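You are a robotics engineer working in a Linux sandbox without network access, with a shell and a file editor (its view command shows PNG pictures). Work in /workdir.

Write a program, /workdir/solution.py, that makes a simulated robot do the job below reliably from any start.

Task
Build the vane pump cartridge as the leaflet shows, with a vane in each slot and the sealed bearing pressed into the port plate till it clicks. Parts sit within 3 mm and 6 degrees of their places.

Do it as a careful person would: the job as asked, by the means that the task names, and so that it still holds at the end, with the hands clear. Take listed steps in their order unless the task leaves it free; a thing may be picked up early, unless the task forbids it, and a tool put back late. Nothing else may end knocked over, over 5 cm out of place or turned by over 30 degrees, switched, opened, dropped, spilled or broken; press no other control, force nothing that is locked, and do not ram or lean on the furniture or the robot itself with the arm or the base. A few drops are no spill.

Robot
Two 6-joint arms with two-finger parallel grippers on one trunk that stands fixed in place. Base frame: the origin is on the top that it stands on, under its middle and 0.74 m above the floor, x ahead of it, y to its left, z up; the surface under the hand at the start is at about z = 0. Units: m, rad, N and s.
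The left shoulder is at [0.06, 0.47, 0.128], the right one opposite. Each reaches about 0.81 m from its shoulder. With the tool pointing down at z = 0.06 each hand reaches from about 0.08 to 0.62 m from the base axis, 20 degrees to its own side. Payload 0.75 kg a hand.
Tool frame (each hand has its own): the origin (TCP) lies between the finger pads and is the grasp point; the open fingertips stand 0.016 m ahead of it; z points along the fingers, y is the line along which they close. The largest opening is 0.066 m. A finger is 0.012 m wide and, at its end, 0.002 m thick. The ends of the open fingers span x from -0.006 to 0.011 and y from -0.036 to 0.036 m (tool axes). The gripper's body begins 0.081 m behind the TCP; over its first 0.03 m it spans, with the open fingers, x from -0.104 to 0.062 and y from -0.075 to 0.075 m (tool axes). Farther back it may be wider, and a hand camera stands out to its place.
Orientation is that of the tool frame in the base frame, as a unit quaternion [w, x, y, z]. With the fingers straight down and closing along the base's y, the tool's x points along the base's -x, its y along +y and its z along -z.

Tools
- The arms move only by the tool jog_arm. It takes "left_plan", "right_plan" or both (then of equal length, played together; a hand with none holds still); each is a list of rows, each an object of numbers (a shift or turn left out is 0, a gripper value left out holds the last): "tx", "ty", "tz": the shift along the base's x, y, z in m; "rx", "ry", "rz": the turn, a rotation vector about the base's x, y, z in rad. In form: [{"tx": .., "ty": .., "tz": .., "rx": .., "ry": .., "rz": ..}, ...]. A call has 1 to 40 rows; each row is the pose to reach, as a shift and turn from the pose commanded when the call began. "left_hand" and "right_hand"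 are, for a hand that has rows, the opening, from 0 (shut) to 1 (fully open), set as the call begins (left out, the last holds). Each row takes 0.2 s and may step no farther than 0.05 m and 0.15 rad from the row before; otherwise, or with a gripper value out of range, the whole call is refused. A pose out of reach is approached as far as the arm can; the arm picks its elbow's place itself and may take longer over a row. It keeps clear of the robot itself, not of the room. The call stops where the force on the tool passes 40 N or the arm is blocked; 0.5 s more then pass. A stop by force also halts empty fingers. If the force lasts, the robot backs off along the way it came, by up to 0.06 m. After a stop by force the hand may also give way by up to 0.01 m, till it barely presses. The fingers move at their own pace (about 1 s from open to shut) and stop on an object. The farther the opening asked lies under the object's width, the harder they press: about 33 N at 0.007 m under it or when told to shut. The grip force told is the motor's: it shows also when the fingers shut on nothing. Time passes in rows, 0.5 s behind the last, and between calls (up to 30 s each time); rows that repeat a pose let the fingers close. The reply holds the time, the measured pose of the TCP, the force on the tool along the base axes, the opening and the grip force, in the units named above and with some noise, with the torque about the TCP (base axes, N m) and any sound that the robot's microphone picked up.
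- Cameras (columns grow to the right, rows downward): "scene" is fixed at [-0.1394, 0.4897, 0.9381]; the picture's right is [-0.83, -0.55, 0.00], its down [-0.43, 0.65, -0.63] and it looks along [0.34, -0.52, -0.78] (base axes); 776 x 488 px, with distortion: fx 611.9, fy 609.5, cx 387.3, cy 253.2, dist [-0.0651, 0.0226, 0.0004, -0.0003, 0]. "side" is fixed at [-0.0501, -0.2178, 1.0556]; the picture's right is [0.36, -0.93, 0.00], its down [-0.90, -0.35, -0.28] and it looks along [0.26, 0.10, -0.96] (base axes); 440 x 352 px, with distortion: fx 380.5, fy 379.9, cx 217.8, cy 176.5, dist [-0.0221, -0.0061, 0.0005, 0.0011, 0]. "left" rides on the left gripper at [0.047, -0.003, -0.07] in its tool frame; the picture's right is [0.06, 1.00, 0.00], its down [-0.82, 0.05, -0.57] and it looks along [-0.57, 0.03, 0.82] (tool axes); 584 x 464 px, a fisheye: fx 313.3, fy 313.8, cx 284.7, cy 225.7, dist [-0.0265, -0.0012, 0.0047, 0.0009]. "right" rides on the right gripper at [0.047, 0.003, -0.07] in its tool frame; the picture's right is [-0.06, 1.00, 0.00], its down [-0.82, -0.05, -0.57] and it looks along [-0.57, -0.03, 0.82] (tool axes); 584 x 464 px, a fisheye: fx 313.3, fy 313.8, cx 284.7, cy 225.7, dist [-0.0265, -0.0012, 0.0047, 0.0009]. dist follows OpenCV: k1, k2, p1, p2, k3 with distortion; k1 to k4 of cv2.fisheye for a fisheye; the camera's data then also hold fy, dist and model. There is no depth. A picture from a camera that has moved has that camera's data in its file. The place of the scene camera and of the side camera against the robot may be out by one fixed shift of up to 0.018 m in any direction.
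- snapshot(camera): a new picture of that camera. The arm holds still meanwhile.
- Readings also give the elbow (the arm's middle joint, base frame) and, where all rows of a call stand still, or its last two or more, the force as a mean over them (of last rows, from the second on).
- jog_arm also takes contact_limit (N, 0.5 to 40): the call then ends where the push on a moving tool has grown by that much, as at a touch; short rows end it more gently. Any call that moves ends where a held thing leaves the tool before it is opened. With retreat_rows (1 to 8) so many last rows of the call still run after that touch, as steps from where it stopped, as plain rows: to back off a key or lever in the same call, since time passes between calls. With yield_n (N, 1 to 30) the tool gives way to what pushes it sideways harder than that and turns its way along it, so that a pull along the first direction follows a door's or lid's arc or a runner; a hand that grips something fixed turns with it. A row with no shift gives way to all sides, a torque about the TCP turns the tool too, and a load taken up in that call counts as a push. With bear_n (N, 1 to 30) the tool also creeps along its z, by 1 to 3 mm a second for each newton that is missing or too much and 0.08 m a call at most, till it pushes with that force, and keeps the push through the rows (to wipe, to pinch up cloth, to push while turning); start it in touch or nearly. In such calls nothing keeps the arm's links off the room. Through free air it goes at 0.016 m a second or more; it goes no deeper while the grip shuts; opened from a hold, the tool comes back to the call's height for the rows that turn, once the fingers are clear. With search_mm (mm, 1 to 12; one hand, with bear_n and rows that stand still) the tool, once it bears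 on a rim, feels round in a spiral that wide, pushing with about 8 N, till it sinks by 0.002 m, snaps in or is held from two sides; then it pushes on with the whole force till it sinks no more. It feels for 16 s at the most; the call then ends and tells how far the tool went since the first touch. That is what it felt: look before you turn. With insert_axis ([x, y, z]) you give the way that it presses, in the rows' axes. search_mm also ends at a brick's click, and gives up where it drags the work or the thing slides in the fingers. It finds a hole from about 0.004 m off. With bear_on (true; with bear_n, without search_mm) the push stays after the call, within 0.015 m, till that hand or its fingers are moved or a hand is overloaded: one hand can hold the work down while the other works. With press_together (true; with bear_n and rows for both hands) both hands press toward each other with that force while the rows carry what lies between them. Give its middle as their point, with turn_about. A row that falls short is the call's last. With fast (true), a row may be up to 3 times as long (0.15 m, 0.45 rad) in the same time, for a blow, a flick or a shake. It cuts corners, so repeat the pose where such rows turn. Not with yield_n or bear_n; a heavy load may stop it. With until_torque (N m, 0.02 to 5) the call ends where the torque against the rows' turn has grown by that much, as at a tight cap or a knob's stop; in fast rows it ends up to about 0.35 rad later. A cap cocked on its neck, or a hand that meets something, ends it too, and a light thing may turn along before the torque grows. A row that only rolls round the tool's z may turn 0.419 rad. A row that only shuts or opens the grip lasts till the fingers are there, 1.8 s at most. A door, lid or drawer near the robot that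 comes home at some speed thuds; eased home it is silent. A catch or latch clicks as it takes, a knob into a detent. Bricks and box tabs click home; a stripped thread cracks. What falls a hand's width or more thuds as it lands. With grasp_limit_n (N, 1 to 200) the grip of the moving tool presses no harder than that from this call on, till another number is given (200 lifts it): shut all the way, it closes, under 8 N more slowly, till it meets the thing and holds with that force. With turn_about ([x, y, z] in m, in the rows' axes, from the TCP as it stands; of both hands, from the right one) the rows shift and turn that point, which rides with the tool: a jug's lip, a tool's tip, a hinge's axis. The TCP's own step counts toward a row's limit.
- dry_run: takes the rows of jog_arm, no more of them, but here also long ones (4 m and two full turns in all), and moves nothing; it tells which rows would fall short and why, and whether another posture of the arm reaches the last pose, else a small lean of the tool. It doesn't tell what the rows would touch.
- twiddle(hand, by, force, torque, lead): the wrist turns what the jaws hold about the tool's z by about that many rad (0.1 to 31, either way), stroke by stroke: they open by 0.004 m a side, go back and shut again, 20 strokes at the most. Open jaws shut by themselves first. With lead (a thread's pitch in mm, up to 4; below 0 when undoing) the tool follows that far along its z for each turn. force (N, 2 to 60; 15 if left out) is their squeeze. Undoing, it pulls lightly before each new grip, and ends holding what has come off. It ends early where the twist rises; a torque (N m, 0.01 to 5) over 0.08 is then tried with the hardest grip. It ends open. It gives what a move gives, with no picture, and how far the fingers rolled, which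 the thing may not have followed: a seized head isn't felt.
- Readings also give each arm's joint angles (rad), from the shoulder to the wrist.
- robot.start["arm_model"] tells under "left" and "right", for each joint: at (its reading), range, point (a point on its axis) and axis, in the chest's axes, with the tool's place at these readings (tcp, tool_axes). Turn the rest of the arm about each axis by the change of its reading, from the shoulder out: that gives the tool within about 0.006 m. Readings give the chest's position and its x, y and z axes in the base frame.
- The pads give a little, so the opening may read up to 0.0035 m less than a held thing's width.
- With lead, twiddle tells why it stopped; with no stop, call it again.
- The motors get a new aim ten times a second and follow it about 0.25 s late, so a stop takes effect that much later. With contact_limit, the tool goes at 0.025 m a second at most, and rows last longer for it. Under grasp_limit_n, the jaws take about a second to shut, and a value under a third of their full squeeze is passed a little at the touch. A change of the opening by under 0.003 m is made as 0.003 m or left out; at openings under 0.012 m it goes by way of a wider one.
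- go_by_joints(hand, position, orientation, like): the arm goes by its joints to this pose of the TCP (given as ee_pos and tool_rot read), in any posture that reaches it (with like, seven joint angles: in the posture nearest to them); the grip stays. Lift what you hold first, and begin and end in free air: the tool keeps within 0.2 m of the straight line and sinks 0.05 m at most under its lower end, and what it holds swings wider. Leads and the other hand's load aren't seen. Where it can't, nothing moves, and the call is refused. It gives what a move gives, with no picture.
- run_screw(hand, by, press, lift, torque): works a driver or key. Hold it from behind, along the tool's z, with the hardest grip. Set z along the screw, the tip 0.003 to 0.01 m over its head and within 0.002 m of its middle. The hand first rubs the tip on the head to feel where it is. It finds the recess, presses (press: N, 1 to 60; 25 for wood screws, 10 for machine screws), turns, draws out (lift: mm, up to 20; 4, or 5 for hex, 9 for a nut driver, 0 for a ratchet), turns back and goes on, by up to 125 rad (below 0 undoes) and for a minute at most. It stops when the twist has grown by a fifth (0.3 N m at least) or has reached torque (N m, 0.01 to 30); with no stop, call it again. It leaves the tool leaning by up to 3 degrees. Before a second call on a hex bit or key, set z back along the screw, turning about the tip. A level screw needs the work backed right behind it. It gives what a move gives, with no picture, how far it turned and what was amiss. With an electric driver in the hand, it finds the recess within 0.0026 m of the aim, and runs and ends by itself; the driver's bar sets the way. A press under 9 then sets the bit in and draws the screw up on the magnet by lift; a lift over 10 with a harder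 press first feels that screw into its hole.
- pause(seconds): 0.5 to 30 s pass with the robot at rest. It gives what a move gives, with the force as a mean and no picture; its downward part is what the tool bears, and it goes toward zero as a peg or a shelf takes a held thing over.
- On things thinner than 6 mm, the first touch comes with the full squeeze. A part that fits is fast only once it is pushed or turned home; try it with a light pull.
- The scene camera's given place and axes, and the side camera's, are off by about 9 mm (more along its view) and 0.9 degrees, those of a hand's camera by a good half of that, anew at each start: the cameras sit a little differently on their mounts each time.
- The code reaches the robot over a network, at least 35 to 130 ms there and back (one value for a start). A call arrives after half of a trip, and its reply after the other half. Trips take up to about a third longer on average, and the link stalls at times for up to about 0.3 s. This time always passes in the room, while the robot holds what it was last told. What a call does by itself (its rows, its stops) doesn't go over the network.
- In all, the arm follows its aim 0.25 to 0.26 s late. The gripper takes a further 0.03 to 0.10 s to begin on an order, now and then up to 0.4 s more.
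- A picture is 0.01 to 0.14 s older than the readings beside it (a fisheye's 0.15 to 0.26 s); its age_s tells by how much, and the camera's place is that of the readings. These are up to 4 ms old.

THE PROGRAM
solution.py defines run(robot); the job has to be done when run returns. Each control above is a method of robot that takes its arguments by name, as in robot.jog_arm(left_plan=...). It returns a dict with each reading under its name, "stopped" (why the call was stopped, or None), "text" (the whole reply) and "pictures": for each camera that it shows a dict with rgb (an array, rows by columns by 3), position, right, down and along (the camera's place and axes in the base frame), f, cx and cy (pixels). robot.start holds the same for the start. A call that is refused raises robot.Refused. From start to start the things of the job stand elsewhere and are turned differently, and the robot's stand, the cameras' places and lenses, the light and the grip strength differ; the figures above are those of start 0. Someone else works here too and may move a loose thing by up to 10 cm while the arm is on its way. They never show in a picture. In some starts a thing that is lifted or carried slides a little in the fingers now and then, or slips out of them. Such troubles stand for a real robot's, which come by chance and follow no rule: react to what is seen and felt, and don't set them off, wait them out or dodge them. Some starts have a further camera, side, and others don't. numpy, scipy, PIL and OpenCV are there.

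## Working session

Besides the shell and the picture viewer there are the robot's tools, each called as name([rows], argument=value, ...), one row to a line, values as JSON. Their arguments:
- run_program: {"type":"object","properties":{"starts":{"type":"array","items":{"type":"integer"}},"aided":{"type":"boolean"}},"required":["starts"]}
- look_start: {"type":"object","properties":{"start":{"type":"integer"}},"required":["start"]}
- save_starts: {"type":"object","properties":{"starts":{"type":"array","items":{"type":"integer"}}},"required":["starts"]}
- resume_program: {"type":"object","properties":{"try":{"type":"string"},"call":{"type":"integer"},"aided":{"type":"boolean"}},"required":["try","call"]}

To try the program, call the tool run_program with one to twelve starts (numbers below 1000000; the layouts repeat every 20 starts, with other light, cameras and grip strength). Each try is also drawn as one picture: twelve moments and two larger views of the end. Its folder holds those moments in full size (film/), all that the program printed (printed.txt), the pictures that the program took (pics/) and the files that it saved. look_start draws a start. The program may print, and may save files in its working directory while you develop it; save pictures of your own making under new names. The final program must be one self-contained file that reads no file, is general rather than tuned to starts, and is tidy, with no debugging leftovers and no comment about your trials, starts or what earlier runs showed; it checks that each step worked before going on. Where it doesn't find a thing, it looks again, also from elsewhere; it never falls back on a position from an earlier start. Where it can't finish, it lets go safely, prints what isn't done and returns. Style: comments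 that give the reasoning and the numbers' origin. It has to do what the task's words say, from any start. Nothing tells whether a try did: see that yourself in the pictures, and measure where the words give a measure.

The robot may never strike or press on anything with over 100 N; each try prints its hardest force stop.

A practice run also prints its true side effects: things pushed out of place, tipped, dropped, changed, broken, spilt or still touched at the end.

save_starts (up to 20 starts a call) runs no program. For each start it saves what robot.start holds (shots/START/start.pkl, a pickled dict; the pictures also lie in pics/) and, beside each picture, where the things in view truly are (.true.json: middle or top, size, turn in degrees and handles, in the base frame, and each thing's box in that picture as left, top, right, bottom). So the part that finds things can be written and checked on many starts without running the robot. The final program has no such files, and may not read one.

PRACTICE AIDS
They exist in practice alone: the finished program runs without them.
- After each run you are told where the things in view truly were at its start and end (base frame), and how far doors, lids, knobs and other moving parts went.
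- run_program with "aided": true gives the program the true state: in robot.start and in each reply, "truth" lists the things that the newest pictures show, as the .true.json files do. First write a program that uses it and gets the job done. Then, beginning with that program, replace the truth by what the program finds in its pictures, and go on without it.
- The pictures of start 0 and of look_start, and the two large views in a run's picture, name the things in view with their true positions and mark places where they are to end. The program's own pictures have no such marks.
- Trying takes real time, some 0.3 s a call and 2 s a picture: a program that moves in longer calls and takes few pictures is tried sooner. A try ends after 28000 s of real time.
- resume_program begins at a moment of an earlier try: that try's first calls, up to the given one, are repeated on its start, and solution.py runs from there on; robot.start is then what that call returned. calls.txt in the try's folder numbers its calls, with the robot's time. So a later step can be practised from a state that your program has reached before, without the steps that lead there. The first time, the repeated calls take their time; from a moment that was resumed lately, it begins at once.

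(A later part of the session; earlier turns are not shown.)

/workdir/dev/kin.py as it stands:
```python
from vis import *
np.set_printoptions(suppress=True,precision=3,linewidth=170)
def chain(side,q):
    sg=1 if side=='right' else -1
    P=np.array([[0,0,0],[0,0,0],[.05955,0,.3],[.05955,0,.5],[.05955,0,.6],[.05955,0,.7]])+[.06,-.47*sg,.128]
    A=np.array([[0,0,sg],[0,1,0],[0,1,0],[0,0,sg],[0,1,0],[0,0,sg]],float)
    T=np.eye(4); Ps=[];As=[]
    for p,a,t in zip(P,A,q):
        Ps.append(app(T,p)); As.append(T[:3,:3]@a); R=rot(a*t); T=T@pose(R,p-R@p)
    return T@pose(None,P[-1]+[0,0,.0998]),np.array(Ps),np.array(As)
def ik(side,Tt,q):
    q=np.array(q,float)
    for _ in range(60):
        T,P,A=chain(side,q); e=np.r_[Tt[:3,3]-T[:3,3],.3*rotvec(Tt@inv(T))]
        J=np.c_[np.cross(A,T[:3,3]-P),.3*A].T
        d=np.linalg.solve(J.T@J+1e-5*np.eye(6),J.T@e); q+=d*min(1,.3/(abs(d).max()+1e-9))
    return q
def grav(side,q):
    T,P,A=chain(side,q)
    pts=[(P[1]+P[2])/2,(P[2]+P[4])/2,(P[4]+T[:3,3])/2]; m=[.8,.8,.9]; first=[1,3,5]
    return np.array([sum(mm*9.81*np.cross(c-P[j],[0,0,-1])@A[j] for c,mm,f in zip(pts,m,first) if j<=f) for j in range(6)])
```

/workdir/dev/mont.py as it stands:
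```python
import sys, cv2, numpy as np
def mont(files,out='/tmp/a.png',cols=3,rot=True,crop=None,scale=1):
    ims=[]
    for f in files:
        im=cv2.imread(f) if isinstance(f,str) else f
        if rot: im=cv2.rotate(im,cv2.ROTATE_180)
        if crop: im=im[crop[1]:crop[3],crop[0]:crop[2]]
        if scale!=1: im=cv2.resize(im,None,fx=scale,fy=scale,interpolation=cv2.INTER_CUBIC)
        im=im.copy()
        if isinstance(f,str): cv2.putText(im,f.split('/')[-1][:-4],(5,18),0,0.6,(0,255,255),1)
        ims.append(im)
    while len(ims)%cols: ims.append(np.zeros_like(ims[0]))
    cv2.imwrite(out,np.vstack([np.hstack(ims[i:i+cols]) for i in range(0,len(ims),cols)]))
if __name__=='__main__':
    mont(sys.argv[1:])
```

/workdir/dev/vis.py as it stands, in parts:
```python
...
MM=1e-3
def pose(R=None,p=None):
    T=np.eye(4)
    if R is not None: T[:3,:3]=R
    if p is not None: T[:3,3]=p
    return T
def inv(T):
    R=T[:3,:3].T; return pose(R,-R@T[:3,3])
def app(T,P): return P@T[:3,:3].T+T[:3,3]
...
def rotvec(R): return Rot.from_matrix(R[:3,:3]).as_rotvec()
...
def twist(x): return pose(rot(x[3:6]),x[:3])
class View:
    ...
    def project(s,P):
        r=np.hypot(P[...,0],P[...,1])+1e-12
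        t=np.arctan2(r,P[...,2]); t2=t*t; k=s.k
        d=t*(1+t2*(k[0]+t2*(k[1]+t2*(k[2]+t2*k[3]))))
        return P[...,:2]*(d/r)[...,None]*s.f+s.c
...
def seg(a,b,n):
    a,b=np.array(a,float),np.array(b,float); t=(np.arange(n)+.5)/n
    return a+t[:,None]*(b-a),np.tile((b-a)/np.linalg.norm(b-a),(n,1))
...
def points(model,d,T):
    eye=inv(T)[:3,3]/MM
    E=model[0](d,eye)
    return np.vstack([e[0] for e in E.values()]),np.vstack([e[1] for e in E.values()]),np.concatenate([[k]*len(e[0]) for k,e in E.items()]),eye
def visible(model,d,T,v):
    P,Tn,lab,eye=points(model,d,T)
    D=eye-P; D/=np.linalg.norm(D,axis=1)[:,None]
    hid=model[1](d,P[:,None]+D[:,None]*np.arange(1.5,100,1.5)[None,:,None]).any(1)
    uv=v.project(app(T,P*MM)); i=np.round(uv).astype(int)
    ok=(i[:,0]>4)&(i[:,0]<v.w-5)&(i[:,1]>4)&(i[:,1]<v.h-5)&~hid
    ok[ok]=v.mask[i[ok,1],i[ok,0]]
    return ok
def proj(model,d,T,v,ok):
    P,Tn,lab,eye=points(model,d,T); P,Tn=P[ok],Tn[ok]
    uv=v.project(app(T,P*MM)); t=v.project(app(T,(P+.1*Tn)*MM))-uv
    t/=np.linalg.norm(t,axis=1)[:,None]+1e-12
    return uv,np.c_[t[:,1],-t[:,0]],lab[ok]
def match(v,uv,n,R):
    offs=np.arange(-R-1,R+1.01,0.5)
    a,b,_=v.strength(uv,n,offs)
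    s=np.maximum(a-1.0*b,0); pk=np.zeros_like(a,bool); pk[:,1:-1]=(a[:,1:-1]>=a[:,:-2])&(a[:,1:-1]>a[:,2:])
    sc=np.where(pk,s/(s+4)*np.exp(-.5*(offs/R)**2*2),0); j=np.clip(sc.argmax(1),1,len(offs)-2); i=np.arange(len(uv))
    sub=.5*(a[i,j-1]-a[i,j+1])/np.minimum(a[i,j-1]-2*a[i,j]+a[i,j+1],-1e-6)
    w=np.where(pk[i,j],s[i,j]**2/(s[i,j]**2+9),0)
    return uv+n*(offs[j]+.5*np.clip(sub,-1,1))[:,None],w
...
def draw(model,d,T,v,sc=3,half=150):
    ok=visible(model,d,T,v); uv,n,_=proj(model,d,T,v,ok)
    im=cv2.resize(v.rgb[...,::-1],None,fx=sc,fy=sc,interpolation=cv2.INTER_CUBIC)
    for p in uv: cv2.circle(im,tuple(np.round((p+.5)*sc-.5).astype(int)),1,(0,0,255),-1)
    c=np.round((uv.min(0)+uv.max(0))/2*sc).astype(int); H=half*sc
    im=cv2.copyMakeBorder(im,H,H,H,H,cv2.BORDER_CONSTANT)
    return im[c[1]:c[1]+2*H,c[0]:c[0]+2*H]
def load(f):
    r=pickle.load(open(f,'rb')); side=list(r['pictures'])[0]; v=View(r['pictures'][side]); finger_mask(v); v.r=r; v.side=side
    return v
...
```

View /tmp/a.png

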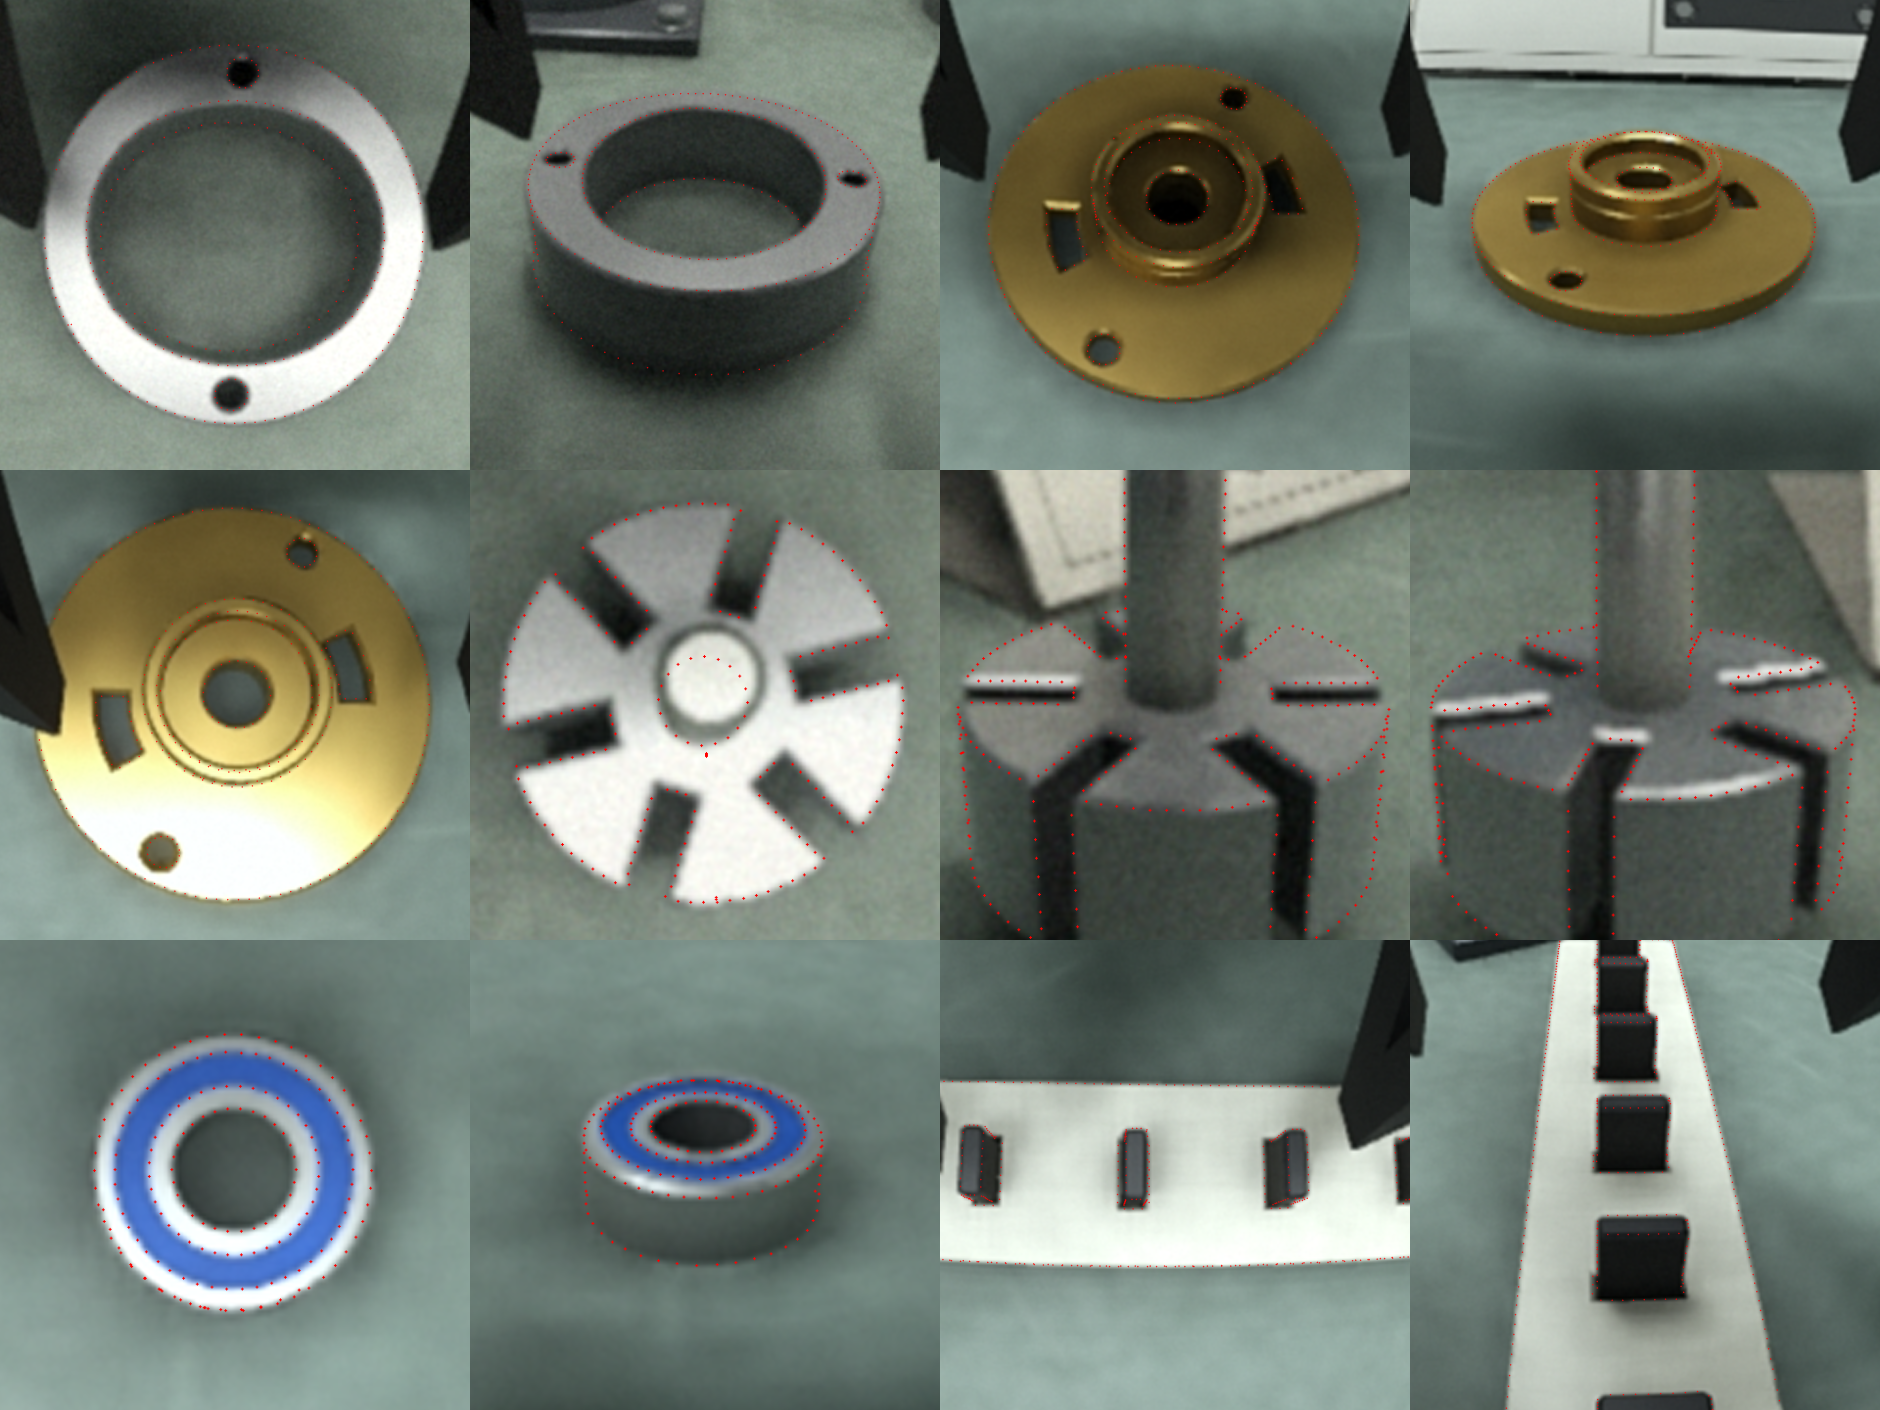

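```bash
cd /workdir/dev
python3 - <<'EOF'
import cv2,numpy as np,pickle
from mont import mont
def br(im): return (255*(im/255.)**0.45).astype(np.uint8)
ims=[br(cv2.imread(f'../runs/003_start0/fing{i}.png')) for i in (0,2,4)]
s=pickle.load(open('../shots/4/start.pkl','rb')); 
ims=[cv2.rotate(i,cv2.ROTATE_180) for i in ims]
a=np.hstack(ims)
sc=s['pictures']['scene']['rgb'][:,:,::-1]
s8=pickle.load(open('../shots/8/start.pkl','rb'))['pictures']['scene']['rgb'][:,:,::-1]
s3=pickle.load(open('../shots/3/start.pkl','rb'))['pictures']['scene']['rgb'][:,:,::-1]
b=np.hstack([cv2.resize(br(x),(584,584),interpolation=cv2.INTER_CUBIC) for x in (sc[0:190,350:540],s8[30:220,190:380],s3[0:150,330:480])])
cv2.imwrite('/tmp/a.png',np.vstack([a,b]))
EOF
```

```text
(no output)
```

View /tmp/a.png

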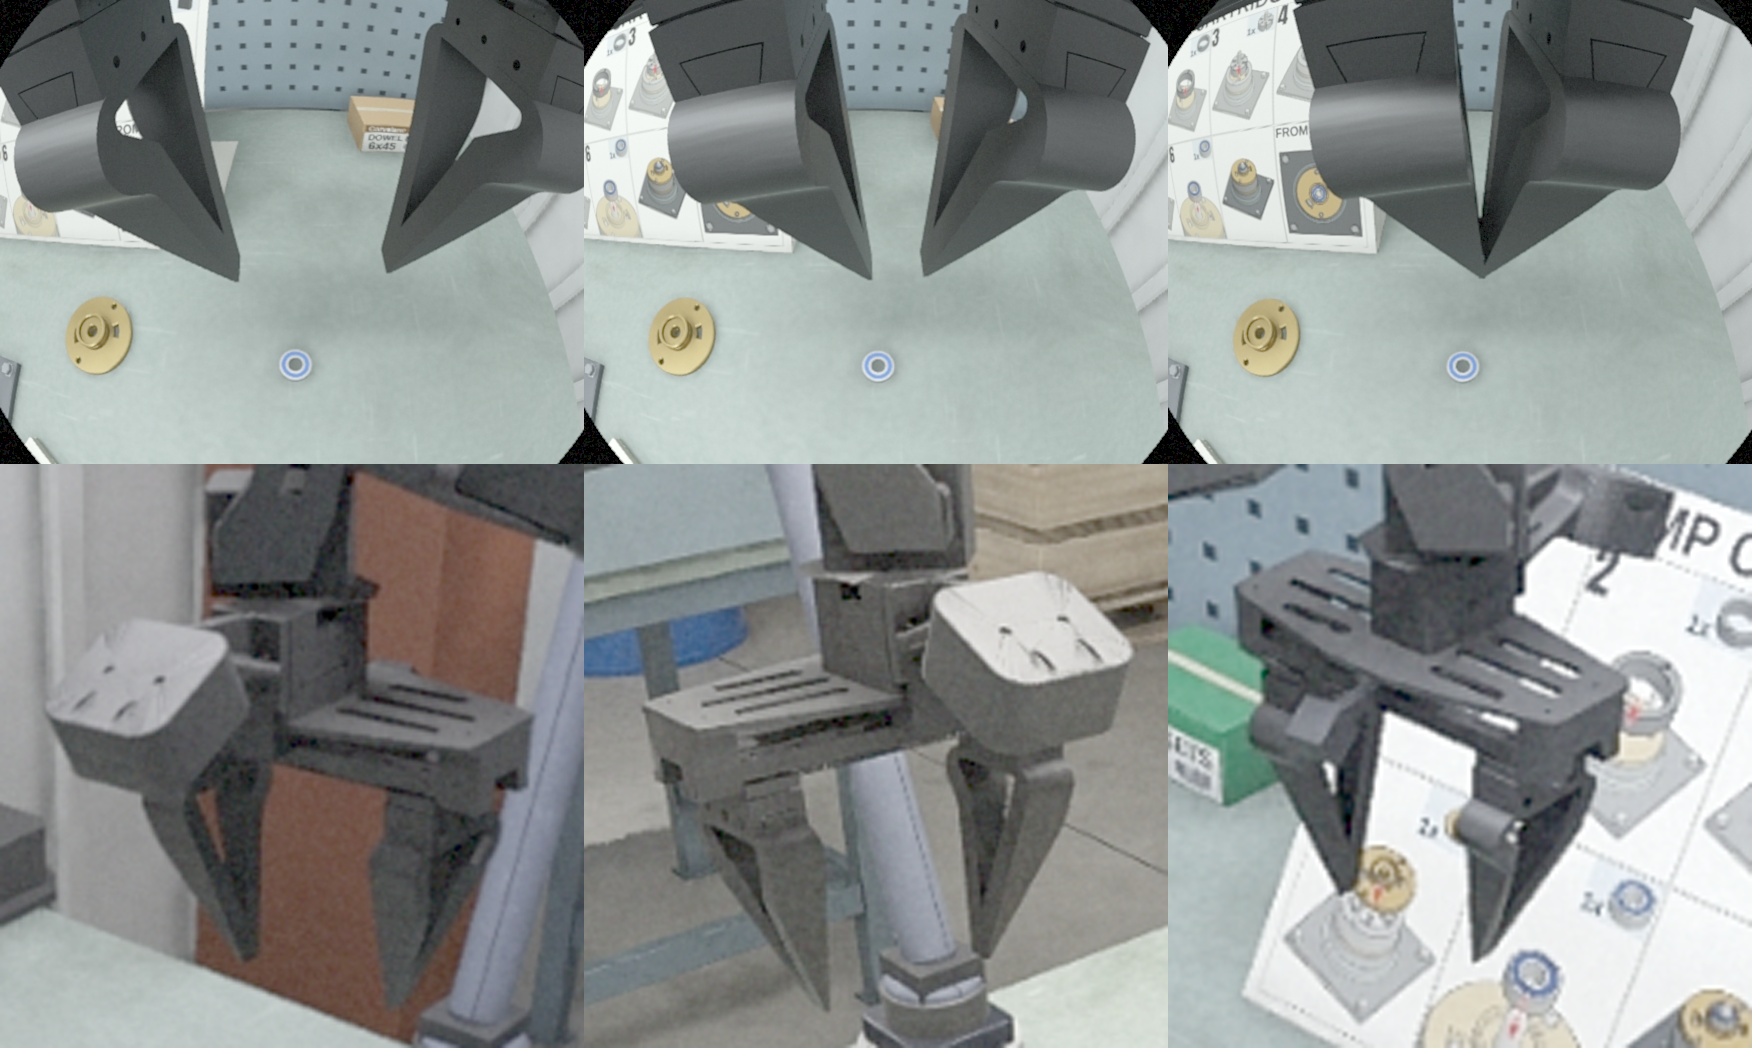

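```bash
cd /workdir/dev && cat > m_fing.py <<'EOF'
from m_fix import *
np.set_printoptions(suppress=True,precision=2,linewidth=170)
def fing_model(w):
    def e(d,eye):
        o={}
        for s in (1,-1):
            y=lambda t:s*(w/2+t)
            o[f'in{s}']=seg((d['xb'],y(d['ya']),14),(d['xc'],y(d['yc']),-45),40)
            o[f'out{s}']=seg((d['xd'],y(d['yd']),14),(d['xe'],y(d['ye']),-15),30)
            o[f'tip{s}']=seg((-3,y(d['yt']),d['zt']),(3,y(d['yt']),d['zt']),8)
        return o
    return (e,lambda d,P:np.zeros(P.shape[:-1],bool))
def nominal(side):
    s=1 if side=='left' else -1
    R=np.array([[.06*s,-.8166,-.574],[.9982,.0493*s,.0345*s],[0,-.575,.8181]]); U,_,V=np.linalg.svd(R)
    return pose(U@V,[.0473,-.0029*s,-.0694])
if __name__=='__main__':
    # tip corners clicked in the pictures (rotated coordinates)
    vs=[load(f'../runs/003_start0/fing{i}.pkl') for i in range(5)]
    for v in vs: v.mask[:]=True
    def br(im): return (255*(im/255.)**0.45).astype(np.uint8)
    ims=[]
    s=pickle.load(open('../shots/0/start.pkl','rb')); v0=View(s['pictures']['right'])
    for v,w in zip([v0]+vs[:4:2]+[vs[4]],(65.9,49.4,16.5,0)):
        im=cv2.resize(br(v.rgb[...,::-1]),None,fx=4,fy=4,interpolation=cv2.INTER_CUBIC)
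        for sg in (1,-1):
            for P in ((6,sg*w/2,16),(-6,sg*w/2,16),(6,sg*(w/2+2),16),(0,sg*w/2,0)):
                u=v.project(app(inv(nominal('right')),np.array(P)*MM)); cv2.circle(im,tuple(np.round(u*4+1.5).astype(int)),3,(0,0,255),-1)
        ims.append(im[160*4:270*4,160*4:400*4])
    mont(ims,cols=2,rot=False)
EOF
python3 m_fing.py; grep "t [67][0-9].* w " ../runs/003_start0/printed.txt | cut -c1-150 | head -12
```

```text
right t 62.3 cmd [ 0.3098 -0.375   0.0394] err [-0.7 -2.2  1.1] rot [ 0.01  0.19 -0.47] F [6.5, 2.3, -0.7] w 0.0659 0.0 None []
right t 63.9 cmd [ 0.343 -0.375  0.2  ] err [-3.9 -0.4 -3.8] rot [ 0.   -0.23  0.11] F [-6.6, -0.1, -4.2] w 0.0659 0.0 None []
right t 65.7 cmd [ 0.343 -0.375  0.2  ] err [-3.6  0.5 -2.2] rot [0.23 0.23 0.34] F [-7.3, -1.2, -3.4] w 0.05 0.1 None []
right t 67.5 cmd [ 0.343 -0.375  0.2  ] err [-3.2  0.2 -2. ] rot [0.11 0.11 0.23] F [-5.4, -0.8, -2.3] w 0.0331 0.2 None []
right t 69.3 cmd [ 0.343 -0.375  0.2  ] err [-2.8 -0.2 -1.8] rot [0.   0.11 0.23] F [-4.6, -1.6, -2.6] w 0.0169 0.0 None []
right t 71.2 cmd [ 0.343 -0.375  0.2  ] err [-2.9  0.3 -1.6] rot [0.23 0.11 0.34] F [-6.7, -0.8, -2.5] w 0.0061 0.0 None []
right t 73.2 cmd [ 0.343 -0.375  0.2  ] err [-2.5  0.  -1.5] rot [0.11 0.   0.11] F [-3.1, -1.1, -0.8] w 0.0 25.8 None []
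left t 75.4 cmd [0.28 0.19 0.22] err [-4.1  4.4 -0.9] rot [ 0.92  0.11 -0.23] F [-5.3, 6.9, -4.0] w 0.0659 0.0 None []
left t 77.2 cmd [0.2414 0.     0.1136] err [-1.2  6.4 -3. ] rot [ 1.15 -0.34 -0.34] F [-5.5, 13.6, -3.1] w 0.0659 0.0 None []
left t 78.8 cmd [0.2455 0.0133 0.1136] err [ -3.2  -0.  -10.3] rot [ 1.38 -0.19  0.05] F [4.4, -14.9, 1.3] w 0.0659 0.0 None []
```

View /tmp/a.png

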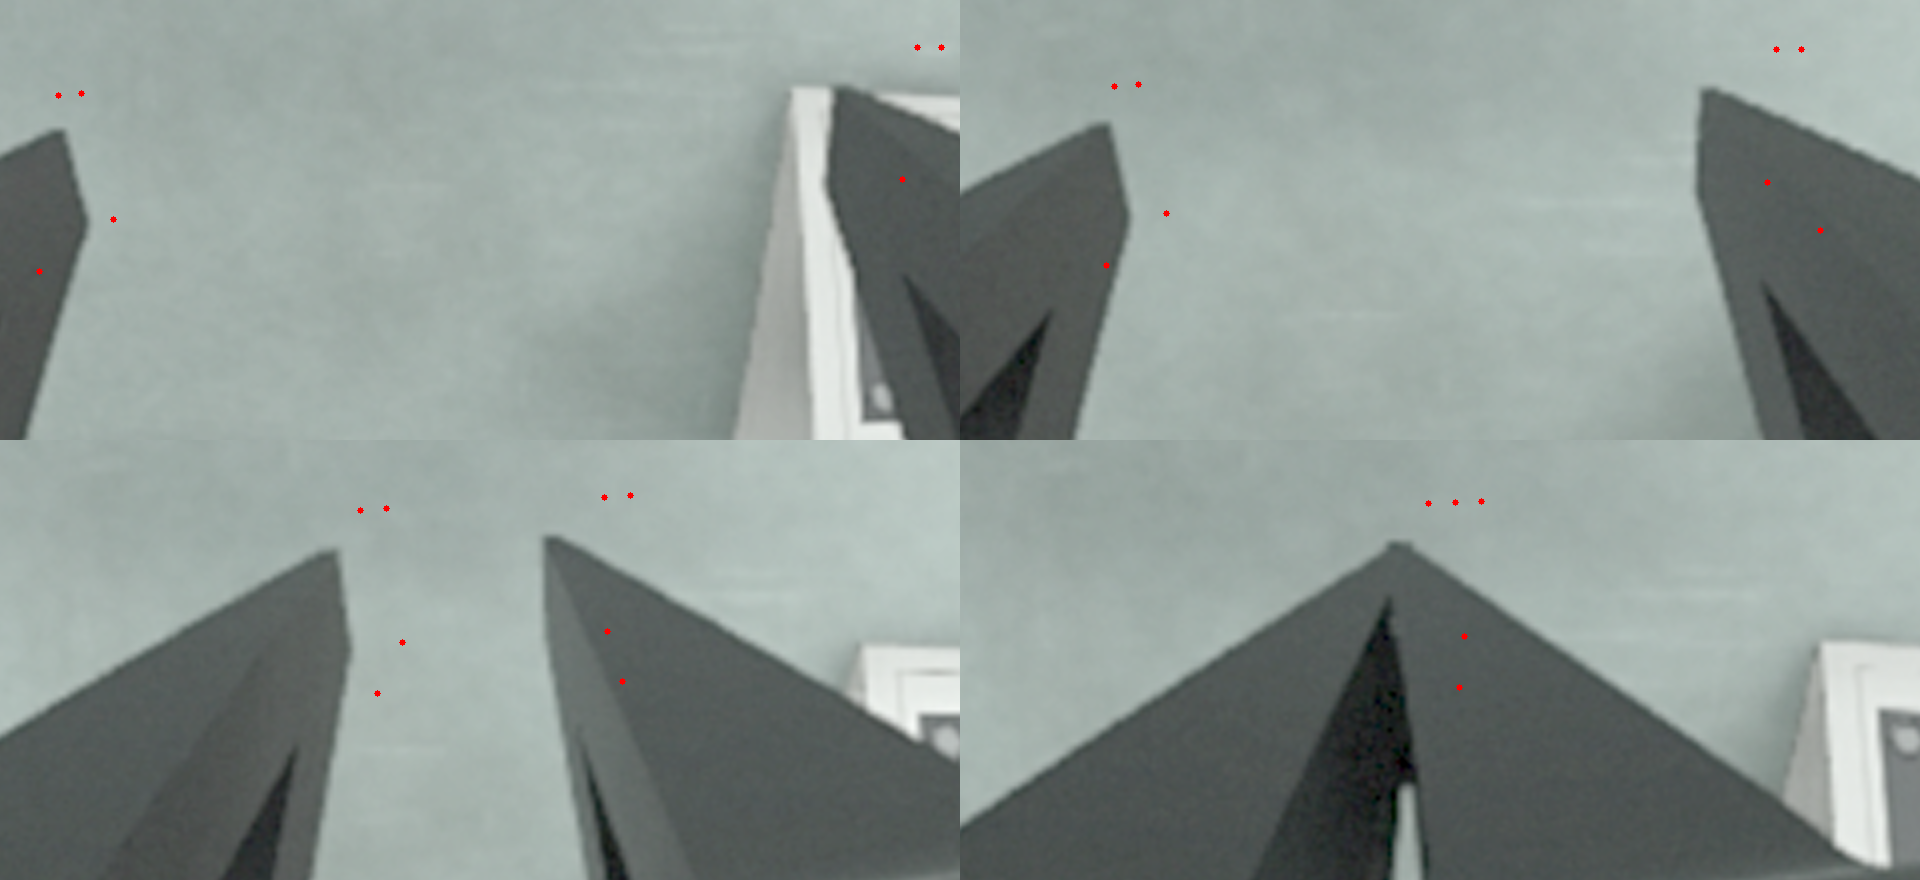

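```bash
cd /workdir/dev && cat > t7.py <<'EOF'
from m_fing import *
d=dict(xb=-5.3,ya=0,xc=-15,yc=1.5,xd=5.3,yd=2,xe=10,ye=12,yt=0,zt=16)
vs=[];ws=[];cam=[];sides=[]
for i in range(20):
    s=pickle.load(open(f'../shots/{i}/start.pkl','rb'))
    for side in ('right','left'):
        vs.append(View(s['pictures'][side])); ws.append(65.9); cam.append(len(sides)); sides.append(side)
for i,w in enumerate((50,33.1,16.9)):
    v=load(f'../runs/003_start0/fing{i}.pkl'); v.mask[:]=True; vs.append(v); ws.append(w); cam.append(0)
# seed: near tip corner = topmost dark pixel of each finger
def tips(v):
    g=cv2.GaussianBlur(v.rgb.max(2),(0,0),1); m=(g<55).astype(np.uint8); m=cv2.morphologyEx(m,cv2.MORPH_OPEN,np.ones((3,3),np.uint8))
    o=[]
    for x0,x1 in ((130,230),(330,440)):
        n,l,st,_=cv2.connectedComponentsWithStats(m[150:300,x0:x1]); k=1+st[1:,4].argmax(); yy,xx=np.nonzero(l==k); j=yy==yy.min(); o.append((xx[j].mean()+x0,yy.min()+149))
    return np.array(o)
Ts=[]
for k,side in enumerate(sides):
    v=vs[k]; t=tips(v); P=np.array([[5,-33.5,16],[5,33.5,16]])*MM
    f=lambda x:np.r_[(v.project(app(pose(None,x)@inv(nominal(side)),P))-t).ravel(),x*30]
    x=least_squares(f,np.zeros(3)).x; Ts.append(pose(None,x)@inv(nominal(side)))
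X=np.array([(inv(T)[:3,3]-nominal(s)[:3,3])*1e3 for T,s in zip(Ts,sides)]); print(X.mean(0),X.std(0),abs(X).max(0))
free=['xb','ya','xc','yc','xd','yd','xe','ye','yt']
for R in (20,16,12,8,6,4,3,2,1.5,1.5):
    Ms=[]
    for v,w,c in zip(vs,ws,cam):
        M=fing_model(w); ok=visible(M,d,Ts[c],v); uv,n,lab=proj(M,d,Ts[c],v,ok); q,wt=match(v,uv,n,R); Ms.append((M,ok,n,q,wt,lab))
    for it in range(3):
        nf=len(free); H=np.eye(nf+6*40)*1e-3; g=np.zeros(len(H)); res=[]
        for v,c,(M,ok,n,q,wt,lab) in zip(vs,cam,Ms):
            f=lambda dd,x:((v.project(app(twist(x)@Ts[c],points(M,dd,Ts[c])[0][ok]*MM))-q)*n).sum(1)
            r=f(d,np.zeros(6)); J=np.array([(f({**d,a:d[a]+.01},np.zeros(6))-r)/.01 for a in free]+[(f(d,e*1e-5)-r)/1e-5 for e in np.eye(6)]).T
            ww=wt/(1+(r/(.35*R))**2); idx=np.r_[np.arange(nf),nf+6*c+np.arange(6)]
            H[np.ix_(idx,idx)]+=J.T@(J*ww[:,None]); g[idx]+=J.T@(ww*r); res.append((r,ww,lab))
        for c,side in enumerate(sides):
            E=Ts[c]@nominal(side); L=1/np.array([.004,.004,.006,.006,.006,.006])**2; idx=nf+6*c+np.arange(6)
            H[idx,idx]+=L; g[idx]+=L*np.r_[E[:3,3],rotvec(E)]
        x=-np.linalg.solve(H,g)
        for a,e in zip(free,x): d[a]+=e
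        Ts=[twist(x[nf+6*k:nf+6*k+6])@T for k,T in enumerate(Ts)]
r,ww,lab=map(np.concatenate,zip(*res)); print({a:round(float(d[a]),2) for a in d})
print(' '.join(f"{l}:{(lab==l).sum()},{ww[lab==l].mean():.2f},{np.sqrt((ww*r*r)[lab==l].sum()/(ww[lab==l].sum()+1e-9)):.2f}" for l in np.unique(lab)))
X=np.array([np.r_[(T@nominal(s))[:3,3]*1e3,np.degrees(rotvec(T@nominal(s)))] for T,s in zip(Ts,sides)]); print(X[:6]); print(X[::2].mean(0),X[1::2].mean(0),X.std(0))
pickle.dump((d,Ts),open('fing.pk','wb'))
mont([draw(fing_model(ws[k]),d,Ts[cam[k]],vs[k],2,200) for k in (0,1,42)],rot=False)
EOF
python3 t7.py
```

```text
[-2.94 -0.42 -0.73] [3.78 2.91 4.53] [11.03  5.9  11.14]
{'xb': -2.88, 'ya': 0.15, 'xc': -24.27, 'yc': 6.12, 'xd': 8.06, 'yd': 3.18, 'xe': 13.89, 'ye': 15.78, 'yt': -0.12, 'zt': 16.0}
in-1:1720,0.92,0.13 in1:1720,0.91,0.15 out-1:1290,0.94,0.10 out1:1290,0.94,0.12 tip-1:344,0.84,0.22 tip1:344,0.83,0.22
[[-4.53  3.24  9.93 -0.24 -0.05  0.07]
 [-4.13  3.75  6.73  0.08 -0.44  0.05]
 [-0.17 -3.78 12.04 -0.21  0.32 -0.36]
 [ 2.52 -3.27 -5.9   0.06 -0.17 -0.05]
 [-0.74  0.7  -4.11  0.15 -0.27  0.11]
 [ 4.36 -0.53  7.94 -0.34 -0.21  0.29]]
[ 0.11 -0.06  1.23 -0.01  0.03 -0.03] [ 1.2  -1.13  2.83  0.03 -0.28  0.07] [2.7  3.09 5.25 0.25 0.3  0.24]
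```

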